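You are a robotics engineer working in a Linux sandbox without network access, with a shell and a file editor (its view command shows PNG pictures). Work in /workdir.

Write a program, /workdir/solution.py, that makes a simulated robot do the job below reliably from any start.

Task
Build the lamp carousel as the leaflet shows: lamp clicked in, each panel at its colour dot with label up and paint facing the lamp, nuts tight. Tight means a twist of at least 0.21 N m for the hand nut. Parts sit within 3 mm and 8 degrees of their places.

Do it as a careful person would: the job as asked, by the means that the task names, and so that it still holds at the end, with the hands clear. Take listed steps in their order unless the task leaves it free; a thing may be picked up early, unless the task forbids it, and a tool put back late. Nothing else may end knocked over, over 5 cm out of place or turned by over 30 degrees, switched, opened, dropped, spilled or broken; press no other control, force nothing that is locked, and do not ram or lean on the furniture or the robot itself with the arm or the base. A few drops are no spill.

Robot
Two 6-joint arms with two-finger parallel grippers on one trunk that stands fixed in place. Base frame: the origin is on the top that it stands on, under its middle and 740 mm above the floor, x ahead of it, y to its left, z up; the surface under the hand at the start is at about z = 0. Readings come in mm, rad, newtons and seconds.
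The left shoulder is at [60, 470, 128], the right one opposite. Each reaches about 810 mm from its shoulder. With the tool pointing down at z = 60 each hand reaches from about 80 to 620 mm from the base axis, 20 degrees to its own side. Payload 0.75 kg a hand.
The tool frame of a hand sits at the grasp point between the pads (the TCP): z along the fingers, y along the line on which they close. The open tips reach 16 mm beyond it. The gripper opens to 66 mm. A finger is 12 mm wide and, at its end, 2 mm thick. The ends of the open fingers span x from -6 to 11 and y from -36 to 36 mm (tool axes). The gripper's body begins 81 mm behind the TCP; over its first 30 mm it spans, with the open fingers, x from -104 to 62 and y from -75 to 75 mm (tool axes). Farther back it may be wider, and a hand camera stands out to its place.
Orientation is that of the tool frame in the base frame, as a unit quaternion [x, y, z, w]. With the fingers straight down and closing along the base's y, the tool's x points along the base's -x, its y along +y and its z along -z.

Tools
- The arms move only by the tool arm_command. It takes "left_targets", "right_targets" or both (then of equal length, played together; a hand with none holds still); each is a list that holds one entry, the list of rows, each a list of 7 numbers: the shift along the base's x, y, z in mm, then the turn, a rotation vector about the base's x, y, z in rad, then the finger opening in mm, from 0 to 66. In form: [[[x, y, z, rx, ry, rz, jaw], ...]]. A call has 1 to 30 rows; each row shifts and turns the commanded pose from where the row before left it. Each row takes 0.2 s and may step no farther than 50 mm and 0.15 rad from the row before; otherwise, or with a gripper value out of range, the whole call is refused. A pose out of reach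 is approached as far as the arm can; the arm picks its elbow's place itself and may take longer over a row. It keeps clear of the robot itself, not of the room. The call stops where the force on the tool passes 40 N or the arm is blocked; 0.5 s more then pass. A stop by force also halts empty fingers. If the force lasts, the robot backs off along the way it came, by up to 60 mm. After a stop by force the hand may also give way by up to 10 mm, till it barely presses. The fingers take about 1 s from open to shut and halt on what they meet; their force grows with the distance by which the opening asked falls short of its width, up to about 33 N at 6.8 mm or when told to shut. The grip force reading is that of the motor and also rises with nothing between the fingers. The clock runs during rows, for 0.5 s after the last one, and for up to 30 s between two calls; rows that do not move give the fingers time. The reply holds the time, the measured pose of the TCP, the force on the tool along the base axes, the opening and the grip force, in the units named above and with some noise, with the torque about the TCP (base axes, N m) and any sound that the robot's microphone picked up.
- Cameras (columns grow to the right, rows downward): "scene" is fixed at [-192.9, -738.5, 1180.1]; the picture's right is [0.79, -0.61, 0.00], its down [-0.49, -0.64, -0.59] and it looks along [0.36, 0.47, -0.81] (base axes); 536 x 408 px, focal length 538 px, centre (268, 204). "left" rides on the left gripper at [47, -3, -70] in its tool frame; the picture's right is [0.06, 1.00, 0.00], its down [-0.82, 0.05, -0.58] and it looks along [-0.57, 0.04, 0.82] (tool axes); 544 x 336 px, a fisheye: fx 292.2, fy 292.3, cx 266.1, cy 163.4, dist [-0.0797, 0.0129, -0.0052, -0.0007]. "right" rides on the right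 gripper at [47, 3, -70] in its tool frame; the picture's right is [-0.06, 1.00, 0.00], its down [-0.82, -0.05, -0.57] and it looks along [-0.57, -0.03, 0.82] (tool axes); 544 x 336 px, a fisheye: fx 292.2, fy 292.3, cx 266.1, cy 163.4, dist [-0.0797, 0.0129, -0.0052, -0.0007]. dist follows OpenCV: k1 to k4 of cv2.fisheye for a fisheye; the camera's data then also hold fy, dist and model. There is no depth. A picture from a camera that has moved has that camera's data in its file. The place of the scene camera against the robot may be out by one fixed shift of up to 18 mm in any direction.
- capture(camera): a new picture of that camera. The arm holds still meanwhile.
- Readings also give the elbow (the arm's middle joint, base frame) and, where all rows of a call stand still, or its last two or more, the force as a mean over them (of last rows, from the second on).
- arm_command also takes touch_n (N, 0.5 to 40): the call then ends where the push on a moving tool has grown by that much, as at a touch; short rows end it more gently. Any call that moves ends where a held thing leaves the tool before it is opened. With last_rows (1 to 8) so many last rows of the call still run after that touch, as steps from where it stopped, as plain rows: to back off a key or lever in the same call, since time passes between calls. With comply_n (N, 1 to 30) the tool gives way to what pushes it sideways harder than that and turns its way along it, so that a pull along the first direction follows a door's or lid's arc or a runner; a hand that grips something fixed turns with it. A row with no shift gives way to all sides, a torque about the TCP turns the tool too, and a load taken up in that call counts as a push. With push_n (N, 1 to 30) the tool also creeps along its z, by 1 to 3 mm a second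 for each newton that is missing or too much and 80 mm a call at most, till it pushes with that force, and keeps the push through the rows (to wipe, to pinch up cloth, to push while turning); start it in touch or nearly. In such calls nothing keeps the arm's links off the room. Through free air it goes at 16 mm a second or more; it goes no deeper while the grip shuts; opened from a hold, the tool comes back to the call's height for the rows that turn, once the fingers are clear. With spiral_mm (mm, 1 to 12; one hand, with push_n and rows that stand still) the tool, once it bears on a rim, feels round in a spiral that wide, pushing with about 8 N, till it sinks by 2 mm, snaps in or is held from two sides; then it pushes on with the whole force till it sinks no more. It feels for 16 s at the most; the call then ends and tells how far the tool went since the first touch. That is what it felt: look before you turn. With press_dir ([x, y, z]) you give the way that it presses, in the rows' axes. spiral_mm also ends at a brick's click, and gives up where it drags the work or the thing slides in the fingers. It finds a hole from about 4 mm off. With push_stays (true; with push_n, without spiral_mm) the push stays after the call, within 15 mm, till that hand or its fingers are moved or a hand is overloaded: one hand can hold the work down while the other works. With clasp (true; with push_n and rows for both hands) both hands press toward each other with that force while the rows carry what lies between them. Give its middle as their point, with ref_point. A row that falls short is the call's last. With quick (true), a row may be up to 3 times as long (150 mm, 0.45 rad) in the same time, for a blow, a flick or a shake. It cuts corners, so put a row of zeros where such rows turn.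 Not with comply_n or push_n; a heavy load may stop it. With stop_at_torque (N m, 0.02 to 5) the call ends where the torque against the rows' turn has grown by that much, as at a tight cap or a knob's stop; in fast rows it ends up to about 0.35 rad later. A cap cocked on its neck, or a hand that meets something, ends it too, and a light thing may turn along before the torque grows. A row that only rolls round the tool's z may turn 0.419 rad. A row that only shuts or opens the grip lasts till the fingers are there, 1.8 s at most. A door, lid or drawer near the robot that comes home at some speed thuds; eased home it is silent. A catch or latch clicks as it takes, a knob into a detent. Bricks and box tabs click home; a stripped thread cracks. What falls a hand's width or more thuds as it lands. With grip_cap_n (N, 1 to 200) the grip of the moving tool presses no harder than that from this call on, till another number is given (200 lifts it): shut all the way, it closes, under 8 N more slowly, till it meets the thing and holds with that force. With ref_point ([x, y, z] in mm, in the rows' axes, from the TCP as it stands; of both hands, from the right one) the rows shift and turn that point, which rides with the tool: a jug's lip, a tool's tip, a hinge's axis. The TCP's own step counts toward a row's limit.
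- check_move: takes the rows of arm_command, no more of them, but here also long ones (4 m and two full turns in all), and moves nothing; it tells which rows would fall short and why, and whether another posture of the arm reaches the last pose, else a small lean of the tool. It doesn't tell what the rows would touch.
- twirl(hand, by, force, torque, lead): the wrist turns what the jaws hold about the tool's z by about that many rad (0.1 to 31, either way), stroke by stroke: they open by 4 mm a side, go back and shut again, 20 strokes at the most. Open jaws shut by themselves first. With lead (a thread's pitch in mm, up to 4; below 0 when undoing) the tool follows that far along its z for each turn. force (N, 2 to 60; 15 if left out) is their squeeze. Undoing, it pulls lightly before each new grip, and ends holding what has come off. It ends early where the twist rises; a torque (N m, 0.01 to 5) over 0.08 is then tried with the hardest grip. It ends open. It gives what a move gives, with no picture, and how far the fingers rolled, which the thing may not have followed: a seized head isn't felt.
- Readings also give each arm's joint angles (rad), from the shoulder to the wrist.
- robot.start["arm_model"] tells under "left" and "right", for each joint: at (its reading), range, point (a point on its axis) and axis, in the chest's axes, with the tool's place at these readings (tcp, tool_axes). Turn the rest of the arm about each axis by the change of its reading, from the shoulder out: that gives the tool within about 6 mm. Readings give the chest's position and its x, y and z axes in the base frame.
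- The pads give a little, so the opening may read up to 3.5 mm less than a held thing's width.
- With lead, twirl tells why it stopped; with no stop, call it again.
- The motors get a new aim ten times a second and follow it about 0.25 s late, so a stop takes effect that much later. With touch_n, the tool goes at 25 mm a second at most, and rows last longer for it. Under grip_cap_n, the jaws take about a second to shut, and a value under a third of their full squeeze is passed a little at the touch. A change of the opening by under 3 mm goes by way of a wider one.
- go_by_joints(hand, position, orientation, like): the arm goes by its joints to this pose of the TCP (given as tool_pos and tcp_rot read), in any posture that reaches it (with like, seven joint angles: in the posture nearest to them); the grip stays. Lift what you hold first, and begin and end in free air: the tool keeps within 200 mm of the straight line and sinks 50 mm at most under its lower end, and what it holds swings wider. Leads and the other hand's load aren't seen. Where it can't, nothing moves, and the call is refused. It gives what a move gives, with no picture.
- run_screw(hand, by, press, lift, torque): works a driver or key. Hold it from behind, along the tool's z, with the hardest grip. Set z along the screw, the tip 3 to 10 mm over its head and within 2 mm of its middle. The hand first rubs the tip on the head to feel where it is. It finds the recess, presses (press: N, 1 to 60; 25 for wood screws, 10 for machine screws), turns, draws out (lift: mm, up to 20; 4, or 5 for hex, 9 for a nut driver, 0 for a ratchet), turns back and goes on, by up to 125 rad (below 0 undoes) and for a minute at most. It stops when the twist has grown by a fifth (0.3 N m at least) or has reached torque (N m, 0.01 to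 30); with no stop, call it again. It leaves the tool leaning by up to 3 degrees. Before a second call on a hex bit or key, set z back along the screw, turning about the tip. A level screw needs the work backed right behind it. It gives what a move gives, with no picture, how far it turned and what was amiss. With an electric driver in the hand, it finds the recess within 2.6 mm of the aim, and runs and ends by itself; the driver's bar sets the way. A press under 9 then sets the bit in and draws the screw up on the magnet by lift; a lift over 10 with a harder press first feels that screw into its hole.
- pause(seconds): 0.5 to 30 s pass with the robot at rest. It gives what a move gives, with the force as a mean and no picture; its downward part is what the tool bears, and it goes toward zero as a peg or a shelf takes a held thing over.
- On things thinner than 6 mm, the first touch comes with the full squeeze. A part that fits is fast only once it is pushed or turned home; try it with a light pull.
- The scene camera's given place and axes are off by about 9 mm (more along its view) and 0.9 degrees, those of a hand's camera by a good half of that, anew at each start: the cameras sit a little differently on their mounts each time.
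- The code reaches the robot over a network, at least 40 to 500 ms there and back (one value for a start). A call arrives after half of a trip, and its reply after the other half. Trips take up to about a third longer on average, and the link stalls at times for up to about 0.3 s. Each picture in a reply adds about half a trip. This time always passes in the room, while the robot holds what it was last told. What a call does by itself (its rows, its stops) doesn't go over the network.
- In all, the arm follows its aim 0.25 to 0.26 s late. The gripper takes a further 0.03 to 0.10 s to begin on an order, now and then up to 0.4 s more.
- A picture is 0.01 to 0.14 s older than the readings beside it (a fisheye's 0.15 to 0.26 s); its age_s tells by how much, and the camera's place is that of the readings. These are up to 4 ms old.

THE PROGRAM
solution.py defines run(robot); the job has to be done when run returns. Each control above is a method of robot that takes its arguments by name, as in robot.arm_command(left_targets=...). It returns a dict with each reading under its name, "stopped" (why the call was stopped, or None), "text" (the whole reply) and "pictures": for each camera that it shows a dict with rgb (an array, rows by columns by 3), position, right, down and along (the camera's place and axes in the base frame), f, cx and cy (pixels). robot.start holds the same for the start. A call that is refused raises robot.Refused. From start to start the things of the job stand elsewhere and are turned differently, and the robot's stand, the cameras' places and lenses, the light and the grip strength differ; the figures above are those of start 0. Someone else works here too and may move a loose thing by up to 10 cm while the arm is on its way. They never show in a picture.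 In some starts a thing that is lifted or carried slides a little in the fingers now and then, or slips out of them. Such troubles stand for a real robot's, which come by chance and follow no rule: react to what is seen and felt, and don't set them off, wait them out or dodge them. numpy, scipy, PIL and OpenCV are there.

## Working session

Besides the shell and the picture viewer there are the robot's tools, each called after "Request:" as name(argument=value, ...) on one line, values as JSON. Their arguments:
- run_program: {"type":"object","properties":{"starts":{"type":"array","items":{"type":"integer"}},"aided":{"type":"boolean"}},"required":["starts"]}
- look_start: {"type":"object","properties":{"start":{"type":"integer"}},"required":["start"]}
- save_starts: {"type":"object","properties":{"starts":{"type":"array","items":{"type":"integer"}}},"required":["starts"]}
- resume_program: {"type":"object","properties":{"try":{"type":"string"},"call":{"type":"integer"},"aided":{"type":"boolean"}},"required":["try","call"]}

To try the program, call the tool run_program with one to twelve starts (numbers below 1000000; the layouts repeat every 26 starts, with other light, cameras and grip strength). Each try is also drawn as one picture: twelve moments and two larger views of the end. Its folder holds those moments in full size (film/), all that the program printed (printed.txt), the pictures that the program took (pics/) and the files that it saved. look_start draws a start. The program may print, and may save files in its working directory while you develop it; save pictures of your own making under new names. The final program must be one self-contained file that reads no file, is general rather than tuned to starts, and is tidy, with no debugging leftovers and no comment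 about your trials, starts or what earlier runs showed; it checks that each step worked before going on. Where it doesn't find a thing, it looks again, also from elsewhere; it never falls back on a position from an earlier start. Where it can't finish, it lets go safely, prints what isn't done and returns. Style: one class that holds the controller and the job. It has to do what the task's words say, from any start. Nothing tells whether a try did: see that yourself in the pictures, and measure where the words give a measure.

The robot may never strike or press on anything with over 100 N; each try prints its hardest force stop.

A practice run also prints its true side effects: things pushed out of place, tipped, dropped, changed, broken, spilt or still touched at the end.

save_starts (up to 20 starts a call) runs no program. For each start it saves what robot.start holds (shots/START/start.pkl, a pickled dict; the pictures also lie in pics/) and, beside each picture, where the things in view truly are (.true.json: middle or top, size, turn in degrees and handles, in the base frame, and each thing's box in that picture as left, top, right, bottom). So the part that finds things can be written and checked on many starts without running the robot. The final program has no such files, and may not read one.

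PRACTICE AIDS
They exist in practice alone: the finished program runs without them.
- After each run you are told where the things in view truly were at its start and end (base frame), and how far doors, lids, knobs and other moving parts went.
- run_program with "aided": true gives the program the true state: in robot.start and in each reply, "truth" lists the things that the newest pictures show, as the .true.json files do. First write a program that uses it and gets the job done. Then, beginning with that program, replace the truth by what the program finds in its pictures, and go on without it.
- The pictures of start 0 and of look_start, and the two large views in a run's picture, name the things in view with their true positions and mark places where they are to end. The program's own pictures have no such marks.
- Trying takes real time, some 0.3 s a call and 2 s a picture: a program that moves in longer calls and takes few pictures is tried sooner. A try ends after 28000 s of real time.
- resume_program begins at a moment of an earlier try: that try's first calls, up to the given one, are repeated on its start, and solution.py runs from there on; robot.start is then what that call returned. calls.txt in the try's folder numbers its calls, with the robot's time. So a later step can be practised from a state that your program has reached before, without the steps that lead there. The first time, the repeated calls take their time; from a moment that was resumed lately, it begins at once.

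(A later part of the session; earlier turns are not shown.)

Request:
run_program(starts=[171,197,223,170,172,176,155,167,146,147,148,149])

```text
start 171: the program ran to its end; ended at 1569 s after 949 calls; force stops 0; side effects: none; picture: runs/028_start171/film.png
truly, at the start (base frame, mm): carousel base middle [346.0, -65.0, 77.0], turned 172.0 degrees; red exposure panel middle [295.0, 198.0, 68.0], turned -96.0 degrees; yellow exposure panel middle [226.0, 267.0, 68.0], turned -96.0 degrees; blue exposure panel middle [213.0, 144.0, 68.0], turned -96.0 degrees; orange exposure panel middle [289.0, 136.0, 68.0], turned -96.0 degrees; green exposure panel middle [223.0, 205.0, 68.0], turned -96.0 degrees; purple exposure panel middle [301.0, 260.0, 68.0], turned -96.0 degrees; narrow filter tube middle [221.0, -449.0, 57.0], turned -77.0 degrees; wide filter tube middle [248.0, -379.0, 57.0], turned 96.0 degrees; filter lid middle [444.0, -342.0, 9.0], turned 32.0 degrees; spacer tube middle [335.0, -332.0, 67.0], turned -76.0 degrees; spacer tube middle [347.0, -382.0, 67.0], turned -76.0 degrees; spacer tube middle [360.0, -433.0, 67.0], turned -76.0 degrees; top ring middle [496.0, 228.0, 17.0], turned -95.0 degrees; xenon lamp middle [323.0, -281.0, 69.0], turned -76.0 degrees; hand nut middle [258.0, -234.0, 8.0], turned 83.0 degrees
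truly, at the end (base frame, mm): carousel base middle [343.0, -63.0, 77.0], turned 175.0 degrees; red exposure panel middle [272.0, -96.0, 76.0], turned 115.0 degrees; yellow exposure panel middle [336.0, -141.0, 76.0], turned 175.0 degrees; blue exposure panel middle [407.0, -107.0, 76.0], turned -125.0 degrees; orange exposure panel middle [413.0, -30.0, 76.0], turned -66.0 degrees; green exposure panel middle [349.0, 15.0, 76.0], turned -5.0 degrees; purple exposure panel middle [279.0, -18.0, 76.0], turned 56.0 degrees; wide filter tube middle [343.0, -62.0, 73.0], turned 121.0 degrees; filter lid middle [344.0, -62.0, 132.0], turned 12.0 degrees; spacer tube middle [396.0, 14.0, 77.0], turned -4.0 degrees; spacer tube middle [251.0, -54.0, 77.0], turned 8.0 degrees; spacer tube middle [383.0, -146.0, 77.0], turned -80.0 degrees; top ring middle [343.0, -62.0, 141.0], turned 175.0 degrees; xenon lamp middle [343.0, -63.0, 79.0], turned -65.0 degrees; hand nut middle [396.0, 14.0, 152.0], turned -175.0 degrees; hand nut middle [250.0, -55.0, 152.0], turned -33.0 degrees
The carousel is built.
left to do [] calls 949 cpu 52

start 197: the program ran to its end; ended at 1775 s after 1071 calls; force stops 0; side effects: none; picture: runs/028_start197/film.png
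truly, at the start (base frame, mm): carousel base middle [346.0, -65.0, 77.0], turned 172.0 degrees; red exposure panel middle [295.0, 198.0, 68.0], turned -96.0 degrees; yellow exposure panel middle [226.0, 267.0, 68.0], turned -96.0 degrees; blue exposure panel middle [213.0, 144.0, 68.0], turned -96.0 degrees; orange exposure panel middle [289.0, 136.0, 68.0], turned -96.0 degrees; green exposure panel middle [223.0, 205.0, 68.0], turned -96.0 degrees; purple exposure panel middle [301.0, 260.0, 68.0], turned -96.0 degrees; narrow filter tube middle [221.0, -449.0, 57.0], turned -77.0 degrees; wide filter tube middle [248.0, -379.0, 57.0], turned 96.0 degrees; filter lid middle [444.0, -342.0, 9.0], turned 32.0 degrees; spacer tube middle [335.0, -332.0, 67.0], turned -76.0 degrees; spacer tube middle [347.0, -382.0, 67.0], turned -76.0 degrees; spacer tube middle [360.0, -433.0, 67.0], turned -76.0 degrees; top ring middle [496.0, 228.0, 17.0], turned -95.0 degrees; xenon lamp middle [323.0, -281.0, 69.0], turned -76.0 degrees; hand nut middle [258.0, -234.0, 8.0], turned 83.0 degrees
truly, at the end (base frame, mm): carousel base middle [344.0, -66.0, 77.0], turned 173.0 degrees; red exposure panel middle [272.0, -97.0, 76.0], turned 113.0 degrees; yellow exposure panel middle [335.0, -144.0, 76.0], turned 173.0 degrees; blue exposure panel middle [406.0, -113.0, 76.0], turned -127.0 degrees; orange exposure panel middle [415.0, -35.0, 76.0], turned -67.0 degrees; green exposure panel middle [353.0, 11.0, 76.0], turned -7.0 degrees; purple exposure panel middle [281.0, -19.0, 76.0], turned 54.0 degrees; wide filter tube middle [345.0, -66.0, 73.0], turned 120.0 degrees; filter lid middle [344.0, -66.0, 132.0], turned 26.0 degrees; spacer tube middle [400.0, 8.0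, 77.0], turned 6.0 degrees; spacer tube middle [252.0, -55.0, 77.0], turned 7.0 degrees; top ring middle [344.0, -66.0, 141.0], turned 173.0 degrees; hand nut middle [400.0, 8.0, 152.0], turned 179.0 degrees; hand nut middle [381.0, -152.0, 152.0], turned -66.0 degrees; hand nut middle [252.0, -55.0, 152.0], turned 115.0 degrees; lamp stand middle [338.0, -358.0, 20.0], turned -77.0 degrees
The carousel is built.
left to do [] calls 1071 cpu 59

start 223: the program ran to its end; ended at 1726 s after 1013 calls; force stops 0; side effects: none; picture: runs/028_start223/film.png
truly, at the start (base frame, mm): carousel base middle [346.0, -65.0, 77.0], turned 172.0 degrees; red exposure panel middle [295.0, 198.0, 68.0], turned -96.0 degrees; yellow exposure panel middle [226.0, 267.0, 68.0], turned -96.0 degrees; blue exposure panel middle [213.0, 144.0, 68.0], turned -96.0 degrees; orange exposure panel middle [289.0, 136.0, 68.0], turned -96.0 degrees; green exposure panel middle [223.0, 205.0, 68.0], turned -96.0 degrees; purple exposure panel middle [301.0, 260.0, 68.0], turned -96.0 degrees; narrow filter tube middle [221.0, -449.0, 57.0], turned -77.0 degrees; wide filter tube middle [248.0, -379.0, 57.0], turned 96.0 degrees; filter lid middle [444.0, -342.0, 9.0], turned 32.0 degrees; spacer tube middle [335.0, -332.0, 67.0], turned -76.0 degrees; spacer tube middle [347.0, -382.0, 67.0], turned -76.0 degrees; spacer tube middle [360.0, -433.0, 67.0], turned -76.0 degrees; top ring middle [496.0, 228.0, 17.0], turned -95.0 degrees; xenon lamp middle [323.0, -281.0, 69.0], turned -76.0 degrees; hand nut middle [258.0, -234.0, 8.0], turned 83.0 degrees
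truly, at the end (base frame, mm): carousel base middle [344.0, -65.0, 77.0], turned 174.0 degrees; red exposure panel middle [273.0, -97.0, 76.0], turned 114.0 degrees; yellow exposure panel middle [337.0, -142.0, 76.0], turned 174.0 degrees; blue exposure panel middle [407.0, -111.0, 76.0], turned -126.0 degrees; orange exposure panel middle [416.0, -33.0, 76.0], turned -65.0 degrees; green exposure panel middle [351.0, 13.0, 76.0], turned -6.0 degrees; purple exposure panel middle [281.0, -19.0, 76.0], turned 55.0 degrees; wide filter tube middle [344.0, -66.0, 73.0], turned 120.0 degrees; filter lid middle [345.0, -65.0, 132.0], turned 86.0 degrees; spacer tube middle [398.0, 10.0, 77.0], turned 13.0 degrees; spacer tube middle [252.0, -55.0, 77.0], turned 9.0 degrees; spacer tube middle [383.0, -149.0, 77.0], turned -81.0 degrees; top ring middle [345.0, -64.0, 141.0], turned 174.0 degrees; hand nut middle [383.0, -149.0, 152.0], turned 90.0 degrees; hand nut middle [398.0, 11.0, 152.0], turned 27.0 degrees; hand nut middle [252.0, -56.0, 152.0], turned 85.0 degrees
The carousel is built.
left to do [] calls 1013 cpu 52

start 170: the program ran to its end; ended at 3553 s after 1862 calls; force stops 0; side effects: none; picture: runs/028_start170/film.png
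truly, at the start (base frame, mm): carousel base middle [287.0, -61.0, 77.0], turned -86.0 degrees; red exposure panel middle [213.0, 221.0, 68.0], turned -60.0 degrees; yellow exposure panel middle [116.0, 237.0, 68.0], turned -60.0 degrees; blue exposure panel middle [178.0, 130.0, 68.0], turned -60.0 degrees; orange exposure panel middle [244.0, 167.0, 68.0], turned -60.0 degrees; green exposure panel middle [150.0, 185.0, 68.0], turned -60.0 degrees; purple exposure panel middle [182.0, 275.0, 68.0], turned -60.0 degrees; narrow filter tube middle [258.0, -503.0, 57.0], turned -62.0 degrees; wide filter tube middle [470.0, -444.0, 57.0], turned -123.0 degrees; filter lid middle [179.0, -299.0, 9.0], turned -10.0 degrees; spacer tube middle [387.0, -271.0, 67.0], turned -86.0 degrees; spacer tube middle [391.0, -323.0, 67.0], turned -86.0 degrees; spacer tube middle [395.0, -375.0, 67.0], turned -86.0 degrees; top ring middle [439.0, 222.0, 17.0], turned -80.0 degrees; xenon lamp middle [384.0, -219.0, 69.0], turned -86.0 degrees; hand nut middle [102.0, -166.0, 8.0], turned -23.0 degrees
truly, at the end (base frame, mm): carousel base middle [306.0, -56.0, 77.0], turned -74.0 degrees; red exposure panel middle [363.0, -110.0, 76.0], turned -134.0 degrees; yellow exposure panel middle [384.0, -33.0, 76.0], turned -74.0 degrees; blue exposure panel middle [325.0, 24.0, 76.0], turned -14.0 degrees; orange exposure panel middle [247.0, 1.0, 76.0], turned 46.0 degrees; green exposure panel middle [231.0, -78.0, 76.0], turned 106.0 degrees; purple exposure panel middle [287.0, -128.0, 76.0], turned 166.0 degrees; narrow filter tube middle [306.0, -56.0, 73.0], turned 34.0 degrees; wide filter tube middle [306.0, -57.0, 73.0], turned -50.0 degrees; filter lid middle [320.0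, -102.0, 25.0], turned 129.0 degrees; spacer tube middle [332.0, -146.0, 77.0], turned -102.0 degrees; spacer tube middle [370.0, 11.0, 77.0], turned 17.0 degrees; spacer tube middle [216.0, -34.0, 77.0], turned -39.0 degrees; top ring middle [140.0, -155.0, 12.0], turned -164.0 degrees; xenon lamp middle [306.0, -56.0, 79.0], turned 6.0 degrees; hand nut middle [102.0, -166.0, 8.0], turned -23.0 degrees
Trying again: the lamp didn't click.
Trying again: the lamp didn't click.
The red panel may still lean in its slot.
Trying again: the left arm stopped: stopped in row 6 (left hand): the held thing left the tool; the commanded pose is now the measured one.
Trying again: the ring doesn't go in.
Trying again: the right arm stopped: stopped in row 14 (right hand): the held thing left the tool; the commanded pose is now the measured one.
Trying again: the ring doesn't go in.
Trying again: the right arm stopped: stopped in row 14 (right hand): the held thing left the tool; the commanded pose is now the measured one.
Trying again: the ring doesn't go in.
Trying again: the base isn't where it was.
Trying again: the right arm stopped: stopped in row 9 (right hand): the held thing left the tool; the commanded pose is now the measured one.
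Trying again: the ring doesn't go in.
Trying again: the ring doesn't go in.
Stopped: gave up on the ring. Not done: ring, nut, nut, nut.
left to do ['ring', 'nut', 'nut', 'nut'] calls 1862 cpu 135

start 172: the program ran to its end; ended at 1828 s after 982 calls; force stops 0; side effects: none; picture: runs/028_start172/film.png
truly, at the start (base frame, mm): carousel base middle [322.0, -15.0, 77.0], turned -83.0 degrees; red exposure panel middle [271.0, 290.0, 68.0], turned -91.0 degrees; yellow exposure panel middle [197.0, 354.0, 68.0], turned -91.0 degrees; blue exposure panel middle [194.0, 230.0, 68.0], turned -91.0 degrees; orange exposure panel middle [270.0, 228.0, 68.0], turned -91.0 degrees; green exposure panel middle [200.0, 292.0, 68.0], turned -91.0 degrees; purple exposure panel middle [273.0, 352.0, 68.0], turned -91.0 degrees; narrow filter tube middle [161.0, -5.0, 57.0], turned -157.0 degrees; wide filter tube middle [61.0, -286.0, 57.0], turned -83.0 degrees; filter lid middle [390.0, -418.0, 9.0], turned 85.0 degrees; spacer tube middle [370.0, -229.0, 67.0], turned -90.0 degrees; spacer tube middle [370.0, -281.0, 67.0], turned -90.0 degrees; spacer tube middle [370.0, -333.0, 67.0], turned -90.0 degrees; top ring middle [469.0, 299.0, 17.0], turned -110.0 degrees; xenon lamp middle [370.0, -177.0, 69.0], turned -90.0 degrees; hand nut middle [157.0, -129.0, 8.0], turned 173.0 degrees
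truly, at the end (base frame, mm): carousel base middle [322.0, -17.0, 77.0], turned -83.0 degrees; red exposure panel middle [369.0, -79.0, 76.0], turned -143.0 degrees; yellow exposure panel middle [399.0, -8.0, 76.0], turned -82.0 degrees; blue exposure panel middle [352.0, 55.0, 76.0], turned -22.0 degrees; orange exposure panel middle [275.0, 46.0, 76.0], turned 37.0 degrees; green exposure panel middle [245.0, -27.0, 76.0], turned 98.0 degrees; purple exposure panel middle [292.0, -88.0, 76.0], turned 157.0 degrees; wide filter tube middle [322.0, -17.0, 73.0], turned -102.0 degrees; filter lid middle [323.0, -16.0, 132.0], turned 61.0 degrees; spacer tube middle [237.0, 20.0, 77.0], turned -28.0 degrees; spacer tube middle [334.0, -109.0, 77.0], turned -120.0 degrees; spacer tube middle [397.0, 39.0, 77.0], turned -47.0 degrees; top ring middle [323.0, -17.0, 141.0], turned 157.0 degrees; hand nut middle [396.0, 39.0, 152.0], turned 177.0 degrees; hand nut middle [237.0, 19.0, 152.0], turned 144.0 degrees; hand nut middle [334.0, -109.0, 152.0], turned -127.0 degrees
The carousel is built.
left to do [] calls 982 cpu 57

start 176: the program ran to its end; ended at 1793 s after 1031 calls; force stops 0; side effects: none; picture: runs/028_start176/film.png
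truly, at the start (base frame, mm): carousel base middle [322.0, -19.0, 77.0], turned -86.0 degrees; red exposure panel middle [287.0, 283.0, 68.0], turned -80.0 degrees; yellow exposure panel middle [202.0, 331.0, 68.0], turned -80.0 degrees; blue exposure panel middle [223.0, 209.0, 68.0], turned -80.0 degrees; orange exposure panel middle [298.0, 222.0, 68.0], turned -80.0 degrees; green exposure panel middle [216.0, 271.0, 68.0], turned -80.0 degrees; purple exposure panel middle [277.0, 344.0, 68.0], turned -80.0 degrees; narrow filter tube middle [-6.0, -270.0, 57.0], turned -57.0 degrees; wide filter tube middle [267.0, -292.0, 57.0], turned -151.0 degrees; filter lid middle [133.0, -74.0, 9.0], turned 30.0 degrees; spacer tube middle [398.0, -260.0, 67.0], turned -101.0 degrees; spacer tube middle [388.0, -311.0, 67.0], turned -101.0 degrees; spacer tube middle [378.0, -362.0, 67.0], turned -101.0 degrees; top ring middle [494.0, 295.0, 17.0], turned -109.0 degrees; xenon lamp middle [408.0, -209.0, 69.0], turned -101.0 degrees; hand nut middle [207.0, -188.0, 8.0], turned 109.0 degrees
truly, at the end (base frame, mm): carousel base middle [321.0, -22.0, 77.0], turned -86.0 degrees; red exposure panel middle [365.0, -87.0, 76.0], turned -146.0 degrees; yellow exposure panel middle [399.0, -16.0, 76.0], turned -86.0 degrees; blue exposure panel middle [354.0, 48.0, 76.0], turned -26.0 degrees; orange exposure panel middle [275.0, 46.0, 76.0], turned 34.0 degrees; green exposure panel middle [240.0, -27.0, 76.0], turned 94.0 degrees; purple exposure panel middle [287.0, -92.0, 76.0], turned 154.0 degrees; wide filter tube middle [322.0, -21.0, 73.0], turned -131.0 degrees; filter lid middle [322.0, -22.0, 132.0], turned -11.0 degrees; spacer tube middle [399.0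, 30.0, 77.0], turned -114.0 degrees; spacer tube middle [329.0, -114.0, 77.0], turned -18.0 degrees; spacer tube middle [238.0, 19.0, 77.0], turned -29.0 degrees; top ring middle [322.0, -21.0, 141.0], turned 154.0 degrees; xenon lamp middle [321.0, -22.0, 79.0], turned -71.0 degrees; hand nut middle [328.0, -115.0, 152.0], turned 25.0 degrees; hand nut middle [398.0, 30.0, 152.0], turned 159.0 degrees
Trying again: something is in the way of the left hand.
The carousel is built.
left to do [] calls 1031 cpu 62

start 155: the program ran to its end; ended at 1638 s after 1105 calls; force stops 0; side effects: none; picture: runs/028_start155/film.png
truly, at the start (base frame, mm): carousel base middle [308.0, 32.0, 77.0], turned 90.0 degrees; red exposure panel middle [229.0, 298.0, 68.0], turned -73.0 degrees; yellow exposure panel middle [138.0, 336.0, 68.0], turned -73.0 degrees; blue exposure panel middle [174.0, 217.0, 68.0], turned -73.0 degrees; orange exposure panel middle [247.0, 239.0, 68.0], turned -73.0 degrees; green exposure panel middle [160.0, 278.0, 68.0], turned -73.0 degrees; purple exposure panel middle [211.0, 358.0, 68.0], turned -73.0 degrees; narrow filter tube middle [83.0, 60.0, 57.0], turned 116.0 degrees; wide filter tube middle [171.0, -191.0, 57.0], turned -90.0 degrees; filter lid middle [384.0, -132.0, 9.0], turned -130.0 degrees; spacer tube middle [268.0, -186.0, 67.0], turned -84.0 degrees; spacer tube middle [274.0, -238.0, 67.0], turned -84.0 degrees; spacer tube middle [280.0, -290.0, 67.0], turned -84.0 degrees; top ring middle [428.0, 341.0, 17.0], turned -95.0 degrees; xenon lamp middle [263.0, -134.0, 69.0], turned -84.0 degrees; hand nut middle [163.0, -43.0, 8.0], turned 157.0 degrees
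truly, at the end (base frame, mm): carousel base middle [308.0, 32.0, 77.0], turned 90.0 degrees; red exposure panel middle [269.0, 100.0, 76.0], turned 30.0 degrees; yellow exposure panel middle [230.0, 32.0, 76.0], turned 90.0 degrees; blue exposure panel middle [268.0, -35.0, 76.0], turned 149.0 degrees; orange exposure panel middle [424.0, 116.0, 11.0], turned -178.0 degrees; green exposure panel middle [159.0, 281.0, 68.0], turned -74.0 degrees; purple exposure panel middle [209.0, 361.0, 68.0], turned -74.0 degrees; wide filter tube middle [308.0, 32.0, 73.0], turned -106.0 degrees; filter lid middle [308.0, 33.0, 132.0], turned -86.0 degrees; spacer tube middle [268.0, -186.0, 67.0], turned -84.0 degrees; spacer tube middle [274.0, -238.0, 67.0], turned -84.0 degrees; spacer tube middle [280.0, -290.0, 67.0], turned -84.0 degrees; top ring middle [428.0, 341.0, 17.0], turned -95.0 degrees; xenon lamp middle [308.0, 32.0, 79.0], turned -91.0 degrees; hand nut middle [163.0, -43.0, 8.0], turned 157.0 degrees; hand nut middle [180.0, -111.0, 8.0], turned -153.0 degrees
Trying again: the orange panel doesn't go in.
Trying again: the orange panel doesn't go in.
Trying again: the fingers missed the orange panel.
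Trying again: no grip brings the orange panel to its place.
Trying again: no grip brings the orange panel to its place.
Trying again: no grip brings the orange panel to its place.
Trying again: no grip brings the orange panel to its place.
Trying again: no grip brings the orange panel to its place.
Trying again: no grip brings the orange panel to its place.
Stopped: gave up on the orange panel. Not done: orange panel, green panel, purple panel, spacer, spacer, spacer, ring, nut, nut, nut.
left to do ['orange panel', 'green panel', 'purple panel', 'spacer', 'spacer', 'spacer', 'ring', 'nut', 'nut', 'nut'] calls 1105 cpu 118

start 167: the program ran to its end; ended at 1994 s after 932 calls; force stops 0; side effects: none; picture: runs/028_start167/film.png
truly, at the start (base frame, mm): carousel base middle [215.0, 34.0, 77.0], turned -90.0 degrees; red exposure panel middle [226.0, 272.0, 68.0], turned -96.0 degrees; yellow exposure panel middle [157.0, 342.0, 68.0], turned -96.0 degrees; blue exposure panel middle [144.0, 218.0, 68.0], turned -96.0 degrees; orange exposure panel middle [219.0, 210.0, 68.0], turned -96.0 degrees; green exposure panel middle [154.0, 280.0, 68.0], turned -96.0 degrees; purple exposure panel middle [232.0, 334.0, 68.0], turned -96.0 degrees; narrow filter tube middle [410.0, -396.0, 57.0], turned 149.0 degrees; wide filter tube middle [65.0, -229.0, 57.0], turned -25.0 degrees; filter lid middle [301.0, -424.0, 9.0], turned 19.0 degrees; spacer tube middle [285.0, -190.0, 67.0], turned -75.0 degrees; spacer tube middle [299.0, -240.0, 67.0], turned -75.0 degrees; spacer tube middle [312.0, -290.0, 67.0], turned -75.0 degrees; top ring middle [418.0, 351.0, 17.0], turned -91.0 degrees; xenon lamp middle [272.0, -140.0, 69.0],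 turned -75.0 degrees; hand nut middle [167.0, -172.0, 8.0], turned 178.0 degrees
truly, at the end (base frame, mm): carousel base middle [212.0, 34.0, 77.0], turned -93.0 degrees; red exposure panel middle [249.0, -35.0, 76.0], turned -153.0 degrees; yellow exposure panel middle [290.0, 31.0, 76.0], turned -93.0 degrees; blue exposure panel middle [254.0, 100.0, 76.0], turned -33.0 degrees; orange exposure panel middle [177.0, 103.0, 76.0], turned 27.0 degrees; green exposure panel middle [135.0, 38.0, 76.0], turned 87.0 degrees; purple exposure panel middle [169.0, -31.0, 76.0], turned 147.0 degrees; wide filter tube middle [213.0, 34.0, 73.0], turned -43.0 degrees; filter lid middle [213.0, 34.0, 132.0], turned 137.0 degrees; spacer tube middle [208.0, -58.0, 77.0], turned -117.0 degrees; spacer tube middle [134.0, 85.0, 77.0], turned -41.0 degrees; spacer tube middle [295.0, 77.0, 77.0], turned -46.0 degrees; top ring middle [212.0, 35.0, 141.0], turned 147.0 degrees; hand nut middle [208.0, -59.0, 152.0], turned -180.0 degrees; hand nut middle [295.0, 77.0, 152.0], turned 90.0 degrees; hand nut middle [134.0, 85.0, 152.0], turned -16.0 degrees
The carousel is built.
left to do [] calls 932 cpu 56

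start 146: the program ran to its end; ended at 1688 s after 948 calls; force stops 0; side effects: none; picture: runs/028_start146/film.png
truly, at the start (base frame, mm): carousel base middle [322.0, -15.0, 77.0], turned -83.0 degrees; red exposure panel middle [271.0, 290.0, 68.0], turned -91.0 degrees; yellow exposure panel middle [197.0, 354.0, 68.0], turned -91.0 degrees; blue exposure panel middle [194.0, 230.0, 68.0], turned -91.0 degrees; orange exposure panel middle [270.0, 228.0, 68.0], turned -91.0 degrees; green exposure panel middle [200.0, 292.0, 68.0], turned -91.0 degrees; purple exposure panel middle [273.0, 352.0, 68.0], turned -91.0 degrees; narrow filter tube middle [161.0, -5.0, 57.0], turned -157.0 degrees; wide filter tube middle [61.0, -286.0, 57.0], turned -83.0 degrees; filter lid middle [390.0, -418.0, 9.0], turned 85.0 degrees; spacer tube middle [370.0, -229.0, 67.0], turned -90.0 degrees; spacer tube middle [370.0, -281.0, 67.0], turned -90.0 degrees; spacer tube middle [370.0, -333.0, 67.0], turned -90.0 degrees; top ring middle [469.0, 299.0, 17.0], turned -110.0 degrees; xenon lamp middle [370.0, -177.0, 69.0], turned -90.0 degrees; hand nut middle [157.0, -129.0, 8.0], turned 173.0 degrees
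truly, at the end (base frame, mm): carousel base middle [323.0, -17.0, 77.0], turned -84.0 degrees; red exposure panel middle [369.0, -79.0, 76.0], turned -144.0 degrees; yellow exposure panel middle [400.0, -8.0, 76.0], turned -83.0 degrees; blue exposure panel middle [354.0, 55.0, 76.0], turned -23.0 degrees; orange exposure panel middle [276.0, 46.0, 76.0], turned 36.0 degrees; green exposure panel middle [245.0, -25.0, 76.0], turned 97.0 degrees; purple exposure panel middle [292.0, -89.0, 76.0], turned 157.0 degrees; wide filter tube middle [323.0, -18.0, 73.0], turned -118.0 degrees; filter lid middle [323.0, -17.0, 132.0], turned 121.0 degrees; spacer tube middle [238.0, 21.0, 77.0], turned -28.0 degrees; spacer tube middle [334.0, -109.0, 77.0], turned -16.0 degrees; spacer tube middle [398.0, 38.0, 77.0], turned -44.0 degrees; top ring middle [323.0, -17.0, 141.0], turned 156.0 degrees; xenon lamp middle [323.0, -17.0, 79.0], turned -83.0 degrees; hand nut middle [398.0, 38.0, 152.0], turned 175.0 degrees; hand nut middle [237.0, 20.0, 152.0], turned -168.0 degrees
Trying again: the nut isn't where it was.
The carousel is built.
left to do [] calls 948 cpu 53

start 147: the program ran to its end; ended at 2229 s after 1175 calls; force stops 0; side effects: none; picture: runs/028_start147/film.png
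truly, at the start (base frame, mm): carousel base middle [304.0, -8.0, 77.0], turned -91.0 degrees; red exposure panel middle [265.0, 242.0, 68.0], turned -68.0 degrees; yellow exposure panel middle [171.0, 271.0, 68.0], turned -68.0 degrees; blue exposure panel middle [217.0, 156.0, 68.0], turned -68.0 degrees; orange exposure panel middle [288.0, 184.0, 68.0], turned -68.0 degrees; green exposure panel middle [198.0, 215.0, 68.0], turned -68.0 degrees; purple exposure panel middle [241.0, 299.0, 68.0], turned -68.0 degrees; narrow filter tube middle [147.0, -71.0, 57.0], turned 73.0 degrees; wide filter tube middle [31.0, -197.0, 57.0], turned -42.0 degrees; filter lid middle [165.0, -222.0, 9.0], turned -63.0 degrees; spacer tube middle [387.0, -236.0, 67.0], turned -93.0 degrees; spacer tube middle [384.0, -288.0, 67.0], turned -93.0 degrees; spacer tube middle [381.0, -339.0, 67.0], turned -93.0 degrees; top ring middle [478.0, 291.0, 17.0], turned -92.0 degrees; xenon lamp middle [390.0, -184.0, 69.0], turned -93.0 degrees; hand nut middle [280.0, -193.0, 8.0], turned 121.0 degrees
truly, at the end (base frame, mm): carousel base middle [304.0, -16.0, 77.0], turned -93.0 degrees; red exposure panel middle [340.0, -85.0, 76.0], turned -153.0 degrees; yellow exposure panel middle [382.0, -20.0, 76.0], turned -93.0 degrees; blue exposure panel middle [346.0, 50.0, 76.0], turned -33.0 degrees; orange exposure panel middle [268.0, 53.0, 76.0], turned 27.0 degrees; green exposure panel middle [226.0, -11.0, 76.0], turned 87.0 degrees; purple exposure panel middle [262.0, -82.0, 76.0], turned 147.0 degrees; wide filter tube middle [304.0, -15.0, 73.0], turned -93.0 degrees; filter lid middle [304.0, -15.0, 132.0], turned -19.0 degrees; spacer tube middle [300.0, -108.0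, 77.0], turned -24.0 degrees; spacer tube middle [388.0, 26.0, 77.0], turned -1.0 degrees; spacer tube middle [226.0, 35.0, 77.0], turned -40.0 degrees; top ring middle [304.0, -16.0, 141.0], turned -93.0 degrees; xenon lamp middle [304.0, -16.0, 79.0], turned -78.0 degrees; hand nut middle [387.0, 26.0, 152.0], turned -176.0 degrees; hand nut middle [226.0, 35.0, 152.0], turned -24.0 degrees
Trying again: the right arm stopped: stopped in row 10 (right hand): the held thing left the tool; the commanded pose is now the measured one.
Trying again: the right arm stopped: stopped in row 13 (right hand): the held thing left the tool; the commanded pose is now the measured one.
Trying again: the right arm stopped: stopped in row 10 (right hand): the held thing left the tool; the commanded pose is now the measured one.
The carousel is built.
left to do [] calls 1175 cpu 99

start 148: the program ran to its end; ended at 1818 s after 893 calls; force stops 0; side effects: none; picture: runs/028_start148/film.png
truly, at the start (base frame, mm): carousel base middle [281.0, -7.0, 77.0], turned -87.0 degrees; red exposure panel middle [275.0, 272.0, 68.0], turned -101.0 degrees; yellow exposure panel middle [212.0, 348.0, 68.0], turned -101.0 degrees; blue exposure panel middle [189.0, 226.0, 68.0], turned -101.0 degrees; orange exposure panel middle [263.0, 211.0, 68.0], turned -101.0 degrees; green exposure panel middle [204.0, 286.0, 68.0], turned -101.0 degrees; purple exposure panel middle [287.0, 333.0, 68.0], turned -101.0 degrees; narrow filter tube middle [259.0, -168.0, 57.0], turned -73.0 degrees; wide filter tube middle [140.0, -353.0, 57.0], turned -88.0 degrees; filter lid middle [442.0, -331.0, 9.0], turned -163.0 degrees; spacer tube middle [348.0, -234.0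, 67.0], turned -84.0 degrees; spacer tube middle [353.0, -286.0, 67.0], turned -84.0 degrees; spacer tube middle [358.0, -338.0, 67.0], turned -84.0 degrees; top ring middle [477.0, 280.0, 17.0], turned -89.0 degrees; xenon lamp middle [343.0, -183.0, 69.0], turned -84.0 degrees; hand nut middle [94.0, -187.0, 8.0], turned 69.0 degrees
truly, at the end (base frame, mm): carousel base middle [281.0, -11.0, 77.0], turned -88.0 degrees; red exposure panel middle [323.0, -77.0, 76.0], turned -147.0 degrees; yellow exposure panel middle [359.0, -7.0, 76.0], turned -87.0 degrees; blue exposure panel middle [317.0, 59.0, 76.0], turned -27.0 degrees; orange exposure panel middle [239.0, 56.0, 76.0], turned 32.0 degrees; green exposure panel middle [203.0, -14.0, 76.0], turned 93.0 degrees; purple exposure panel middle [245.0, -80.0, 76.0], turned 153.0 degrees; wide filter tube middle [281.0, -10.0, 73.0], turned 153.0 degrees; filter lid middle [281.0, -10.0, 132.0], turned -146.0 degrees; spacer tube middle [285.0, -103.0, 77.0], turned -127.0 degrees; spacer tube middle [360.0, 40.0, 77.0], turned 5.0 degrees; spacer tube middle [198.0, 33.0, 77.0], turned -29.0 degrees; top ring middle [281.0, -11.0, 141.0], turned -87.0 degrees; hand nut middle [360.0, 39.0, 152.0], turned 80.0 degrees; hand nut middle [199.0, 33.0, 152.0], turned -155.0 degrees; hand nut middle [285.0, -103.0, 152.0], turned 175.0 degrees
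The carousel is built.
left to do [] calls 893 cpu 48

start 149: the program ran to its end; ended at 621 s after 287 calls; force stops 0; side effects: none; picture: runs/028_start149/film.png
truly, at the start (base frame, mm): carousel base middle [268.0, -12.0, 77.0], turned -94.0 degrees; red exposure panel middle [218.0, 250.0, 68.0], turned -90.0 degrees; yellow exposure panel middle [142.0, 312.0, 68.0], turned -90.0 degrees; blue exposure panel middle [142.0, 188.0, 68.0], turned -90.0 degrees; orange exposure panel middle [218.0, 188.0, 68.0], turned -90.0 degrees; green exposure panel middle [146.0, 250.0, 68.0], turned -90.0 degrees; purple exposure panel middle [218.0, 312.0, 68.0], turned -90.0 degrees; narrow filter tube middle [484.0, -446.0, 57.0], turned 37.0 degrees; wide filter tube middle [95.0, -324.0, 57.0], turned 179.0 degrees; filter lid middle [331.0, -194.0, 9.0], turned -64.0 degrees; spacer tube middle [427.0, -240.0, 67.0], turned -91.0 degrees; spacer tube middle [426.0, -292.0, 67.0], turned -91.0 degrees; spacer tube middle [425.0, -344.0, 67.0], turned -91.0 degrees; top ring middle [438.0, 272.0, 17.0], turned -87.0 degrees; xenon lamp middle [428.0, -188.0, 69.0], turned -91.0 degrees; hand nut middle [260.0, -181.0, 8.0], turned -149.0 degrees
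truly, at the end (base frame, mm): carousel base middle [268.0, -12.0, 77.0], turned -94.0 degrees; red exposure panel middle [218.0, 250.0, 68.0], turned -90.0 degrees; yellow exposure panel middle [142.0, 312.0, 68.0], turned -90.0 degrees; blue exposure panel middle [142.0, 188.0, 68.0], turned -90.0 degrees; orange exposure panel middle [218.0, 188.0, 68.0], turned -90.0 degrees; green exposure panel middle [146.0, 250.0, 68.0], turned -90.0 degrees; purple exposure panel middle [218.0, 312.0, 68.0], turned -90.0 degrees; narrow filter tube middle [268.0, -11.0, 73.0], turned 108.0 degrees; wide filter tube middle [95.0, -324.0, 57.0], turned 179.0 degrees; filter lid middle [331.0, -194.0, 9.0], turned -64.0 degrees; spacer tube middle [427.0, -241.0, 67.0], turned -91.0 degrees; spacer tube middle [426.0, -292.0, 67.0], turned -91.0 degrees; spacer tube middle [425.0, -344.0, 67.0], turned -91.0 degrees; top ring middle [438.0, 272.0, 17.0], turned -87.0 degrees; xenon lamp middle [268.0, -12.0, 79.0], turned -64.0 degrees; hand nut middle [260.0, -181.0, 8.0], turned -149.0 degrees
Trying again: the wide tube isn't where it was.
Trying again: the wide tube isn't where it was.
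Trying again: the wide tube isn't where it was.
Trying again: the wide tube isn't where it was.
Trying again: the wide tube isn't where it was.
Trying again: the wide tube isn't where it was.
Trying again: the wide tube isn't where it was.
Trying again: the wide tube isn't where it was.
Trying again: the wide tube isn't where it was.
Trying again: the wide tube isn't where it was.
Stopped: gave up on the wide tube. Not done: wide tube, lid, blue panel, yellow panel, red panel, orange panel, green panel, purple panel, spacer, spacer, spacer, ring, nut, nut, nut.
left to do ['wide tube', 'lid', 'blue panel', 'yellow panel', 'red panel', 'orange panel', 'green panel', 'purple panel', 'spacer', 'spacer', 'spacer', 'ring', 'nut', 'nut', 'nut'] calls 287 cpu 28
```

```bash
cd /workdir; d=runs/028_start149; grep -n "===\|MISHAP" $d/dev.txt | cut -c1-150 | head; n=$(grep -n "=== wide" $d/dev.txt | head -1 | cut -d: -f1); sed -n "$n,+14p" $d/dev.txt | cut -c1-170; grep "sees wide" $d/dev.txt | cut -c1-150 | head -60
```

```text
146:[26 58s cpu7] === lamp right merit 0.999 lean 0 final [  0.   0. 101.]
197:[55 94s cpu8] === narrow tube right merit 0.923 lean 16 final [  0.   0. 100.]
268:[101 170s cpu11] === wide tube right merit 0.734 lean 16 final [  0.   0. 100.]
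274:[104 182s cpu11] MISHAP the wide tube isn't where it was
366:[122 226s cpu13] === wide tube right merit 0.731 lean 16 final [  0.   0. 100.]
371:[125 236s cpu13] MISHAP the wide tube isn't where it was
464:[143 280s cpu15] === wide tube right merit 0.694 lean 20 final [  0.   0. 100.]
468:[145 284s cpu15] MISHAP the wide tube isn't where it was
560:[163 326s cpu17] === wide tube right merit 0.684 lean 20 final [  0.   0. 100.]
564:[165 330s cpu17] MISHAP the wide tube isn't where it was
[101 170s cpu11] === wide tube right merit 0.734 lean 16 final [  0.   0. 100.]
[102 176s cpu11] travel l [250. 370. 290.] q [-0.51 -0.47  1.81  0.04  1.79 -0.01] miss [ 0.5  0.7 -0.5] [-0.1  0.1  0.1] 
[103 182s cpu11] travel r [  44. -317.  153.] q [ 1.83 -0.5   2.32 -0.15  1.58  2.61] miss [ 0.2  0.1 -0.5] [-0.1  0.   0.2] 
[104 182s cpu11]   r sees right n104 sh0.64 sur0.5 [-0.  0. -0.] [-0.  0.  0.] sg [0.1 0.1 0.2] [0.1 0.1 0.1]
[104 182s cpu11]   r sees wide tube n80 sh0.00 sur0.1 [0.3 0.3 0.1] [ 0. -0.  0.] sg [1.6 2.3 1.2] [0.2 0.2 0.2]
[104 182s cpu11]   r sees wide tube n80 sh0.22 sur8.3 [12.8  8.1  0.1] [ 0.  -0.  -1.4] sg [1.6 2.3 1.2] [0.2 0.2 0.2]
[104 182s cpu11] MISHAP the wide tube isn't where it was
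[105 186s cpu11] travel l [230. 430. 330.] q [-0.44 -0.53  1.73  0.21  2.    1.21] miss [ 1.2 -0.2 -0.2] [-0.  -0.1  0.1] 
[107 189s cpu12] travel l [120. 300. 330.] q [-1.2  -0.49  1.7  -0.03  1.98 -0.87] miss [-0.8 -0.2  0.7] [-0.3 -0.   0.2] 
[109 193s cpu12] travel l [300. 180. 330.] q [-0.9   0.12  1.08  0.04  1.93  0.32] miss [-0.4 -0.4  0. ] [-0.1 -0.2 -0.1] 
[111 197s cpu12] travel l [330. 260. 330.] q [-0.78 -0.06  1.3   0.21  1.83  1.89] miss [-0.1  0.  -1.1] [-0.2  0.2 -0.2] 
[113 203s cpu12] travel l [250. 370. 290.] q [-0.51 -0.47  1.82  0.04  1.78 -0.01] miss [0.4 0.  0.1] [-0.  -0.1  0.1] 
[114 209s cpu12] travel r [ 230. -430.  330.] q [ 0.41 -0.48  1.69 -0.19  2.01 -1.24] miss [-0.6 -1.5  0.5] [-0.1 -0.   0.4] 
[116 212s cpu12] travel r [ 120. -300.  330.] q [ 1.14 -0.47  1.68  0.06  2.02  0.79] miss [-0.9 -0.2  0.3] [ 0.1  0.1 -0.2] 
[118 216s cpu12] travel r [ 300. -180.  330.] q [ 0.88  0.16  1.01 -0.01  1.98 -0.37] miss [-0.8 -1.4  0.6] [ 0.1  0.1 -0.1] 
[22 48s cpu5]   l sees wide tube n17 sh0.17 sur0.2 [ 2.4  0.2 -0.5] [ 0.  -0.   0.1] sg [5.1 4.5 2.9] [0.2 0.2 0.2]
[22 48s cpu5]   l sees wide tube n13 sh0.00 sur0.0 [0. 0. 0.] [-0.  0. -0.] sg [5.  4.5 2.4] [0.2 0.2 0.2]
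[22 48s cpu5]   r sees wide tube n41 sh0.72 sur1.6 [-2.2  4.   0.2] [ 0.1  0.2 -0. ] sg [4.6 4.5 1.3] [0.2 0.2 0.2]
[104 182s cpu11]   r sees wide tube n80 sh0.00 sur0.1 [0.3 0.3 0.1] [ 0. -0.  0.] sg [1.6 2.3 1.2] [0.2 0.2 0.2]
[104 182s cpu11]   r sees wide tube n80 sh0.22 sur8.3 [12.8  8.1  0.1] [ 0.  -0.  -1.4] sg [1.6 2.3 1.2] [0.2 0.2 0.2]
[122 226s cpu13]   r sees wide tube n22 sh0.22 sur1.8 [-0.3  3.  -0. ] [ 0.1  0.  -0. ] sg [1.7 2.3 1. ] [0.2 0.2 0.2]
[122 226s cpu13]   r sees wide tube n24 sh0.67 sur4.7 [ 2.8 -2.8 -1.5] [-0.  -0.2  0.1] sg [1.8 2.5 1.2] [0.2 0.2 0.2]
[125 236s cpu13]   r sees wide tube n80 sh0.00 sur0.0 [0. 0. 0.] [0. 0. 0.] sg [1.4 1.9 1.1] [0.2 0.2 0.2]
[125 236s cpu13]   r sees wide tube n80 sh0.00 sur0.0 [ 0. -0.  0.] [-0. -0. -0.] sg [1.4 1.9 1.1] [0.2 0.2 0.2]
[143 280s cpu15]   r sees wide tube n31 sh0.12 sur0.4 [ 0.2  1.3 -0. ] [ 0.1  0.  -0. ] sg [1.6 2.  0.9] [0.2 0.2 0.2]
[143 280s cpu15]   r sees wide tube n20 sh0.75 sur3.1 [ 2.5 -1.5 -1.3] [-0.  -0.2  0.1] sg [1.7 2.2 1.2] [0.2 0.2 0.2]
[145 284s cpu15]   r sees wide tube n48 sh0.02 sur1.0 [-1.1 -1.1 -0.1] [ 0.  0. -0.] sg [1.4 1.7 1. ] [0.2 0.2 0.2]
[145 284s cpu15]   r sees wide tube n48 sh0.05 sur0.9 [-4.8 -0.7 -0. ] [ 0.  0. -0.] sg [1.4 1.7 1. ] [0.2 0.2 0.2]
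[163 326s cpu17]   r sees wide tube n26 sh0.25 sur0.4 [-0.1  1.   0. ] [ 0.1  0.1 -0. ] sg [1.6 1.8 0.9] [0.2 0.2 0.2]
[163 326s cpu17]   r sees wide tube n17 sh0.81 sur3.6 [ 2.7 -1.2 -1.4] [-0.  -0.2  0.1] sg [1.6 2.  1.2] [0.2 0.2 0.2]
[165 330s cpu17]   r sees wide tube n48 sh0.01 sur0.0 [ 0.2 -0.1  0. ] [-0. -0.  0.] sg [1.3 1.6 1. ] [0.2 0.2 0.2]
[165 330s cpu17]   r sees wide tube n48 sh0.05 sur1.4 [-5.8  1.8 -0. ] [ 0.  0. -0.] sg [1.3 1.6 1. ] [0.2 0.2 0.2]
[183 371s cpu19]   r sees wide tube n39 sh0.14 sur0.2 [ 0.4 -0.1  0. ] [-0.  0.  0.] sg [1.6 1.8 0.9] [0.2 0.2 0.2]
[183 371s cpu19]   r sees wide tube n22 sh0.77 sur2.9 [ 2.3 -0.9 -1.3] [ 0.  -0.2  0.1] sg [1.6 1.9 1.2] [0.2 0.2 0.2]
[185 378s cpu19]   r sees wide tube n48 sh0.00 sur0.0 [ 0.1 -0.   0. ] [-0. -0.  0.] sg [1.3 1.6 1. ] [0.2 0.2 0.2]
[185 378s cpu19]   r sees wide tube n48 sh0.04 sur1.6 [-6.5 -0.6 -0. ] [ 0.  0. -0.] sg [1.3 1.6 1. ] [0.2 0.2 0.2]
[203 419s cpu21]   r sees wide tube n38 sh0.13 sur0.5 [ 0.1 -1.1  0.1] [-0.1  0.   0. ] sg [1.5 1.7 0.8] [0.2 0.2 0.2]
[203 419s cpu21]   r sees wide tube n18 sh0.73 sur3.1 [ 2.4 -0.9 -1.4] [-0.  -0.2  0.1] sg [1.6 1.9 1.2] [0.2 0.2 0.2]
[205 424s cpu21]   r sees wide tube n70 sh0.02 sur1.0 [ 0.3  1.5 -0.1] [ 0. -0.  0.] sg [1.3 1.5 1. ] [0.2 0.2 0.2]
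[205 424s cpu21]   r sees wide tube n70 sh0.27 sur3.6 [5.9 8.  0.1] [ 0.  -0.  -0.3] sg [1.3 1.5 1. ] [0.2 0.2 0.2]
[223 468s cpu23]   r sees wide tube n38 sh0.23 sur0.6 [-0.5  0.9  0.1] [ 0.1  0.1 -0. ] sg [1.5 1.6 0.8] [0.2 0.2 0.2]
[223 468s cpu23]   r sees wide tube n18 sh0.73 sur3.0 [ 2.4 -0.5 -1.4] [-0.  -0.2  0.1] sg [1.5 1.8 1.1] [0.2 0.2 0.2]
[225 475s cpu23]   r sees wide tube n48 sh0.00 sur0.0 [ 0. -0.  0.] [0. 0. 0.] sg [1.3 1.4 0.9] [0.2 0.2 0.2]
[225 475s cpu23]   r sees wide tube n48 sh0.04 sur2.6 [-8.3  0.8 -0. ] [ 0.  0. -0.] sg [1.3 1.4 0.9] [0.2 0.2 0.2]
[243 516s cpu25]   r sees wide tube n39 sh0.14 sur0.4 [-0.7 -0.6  0.1] [-0.   0.1  0. ] sg [1.5 1.6 0.8] [0.2 0.2 0.2]
[243 516s cpu25]   r sees wide tube n19 sh0.79 sur2.2 [ 2.  -0.5 -1.2] [ 0.  -0.2  0.1] sg [1.5 1.8 1.1] [0.2 0.2 0.2]
[245 520s cpu25]   r sees wide tube n48 sh0.01 sur0.0 [ 0.1 -0.1  0. ] [-0. -0.  0.] sg [1.2 1.3 0.9] [0.2 0.2 0.2]
[245 520s cpu25]   r sees wide tube n48 sh0.05 sur2.5 [-8.1 -0.7 -0. ] [ 0.  0. -0.] sg [1.2 1.3 0.9] [0.2 0.2 0.2]
[263 561s cpu26]   r sees wide tube n40 sh0.06 sur0.8 [-1.2  0.1  0.1] [ 0.   0.1 -0. ] sg [1.5 1.6 0.8] [0.2 0.2 0.2]
[263 561s cpu26]   r sees wide tube n18 sh0.72 sur1.7 [ 1.8 -0.4 -1.1] [ 0.  -0.2  0.1] sg [1.5 1.7 1.1] [0.2 0.2 0.2]
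[266 571s cpu27]   r sees wide tube n60 sh0.00 sur0.0 [-0. -0.  0.] [-0.  0.  0.] sg [1.2 1.3 0.9] [0.2 0.2 0.2]
[266 571s cpu27]   r sees wide tube n60 sh0.20 sur4.8 [ 0.7 -9.5  0. ] [ 0.2  0.1 -0.3] sg [1.2 1.3 0.9] [0.2 0.2 0.2]
[284 614s cpu28]   r sees wide tube n40 sh0.14 sur0.4 [-0.8  0.4  0.1] [ 0.   0.1 -0. ] sg [1.5 1.5 0.8] [0.2 0.2 0.2]
[284 614s cpu28]   r sees wide tube n17 sh0.70 sur2.1 [ 1.9 -0.6 -1.1] [-0.  -0.2  0.1] sg [1.5 1.7 1.1] [0.2 0.2 0.2]
[286 618s cpu28]   r sees wide tube n48 sh0.00 sur0.0 [ 0.  0. -0.] [-0.  0.  0.] sg [1.2 1.3 0.9] [0.2 0.2 0.2]
[286 618s cpu28]   r sees wide tube n48 sh0.04 sur2.2 [-7.4 -1.4 -0. ] [ 0.  0. -0.] sg [1.2 1.3 0.9] [0.2 0.2 0.2]
```

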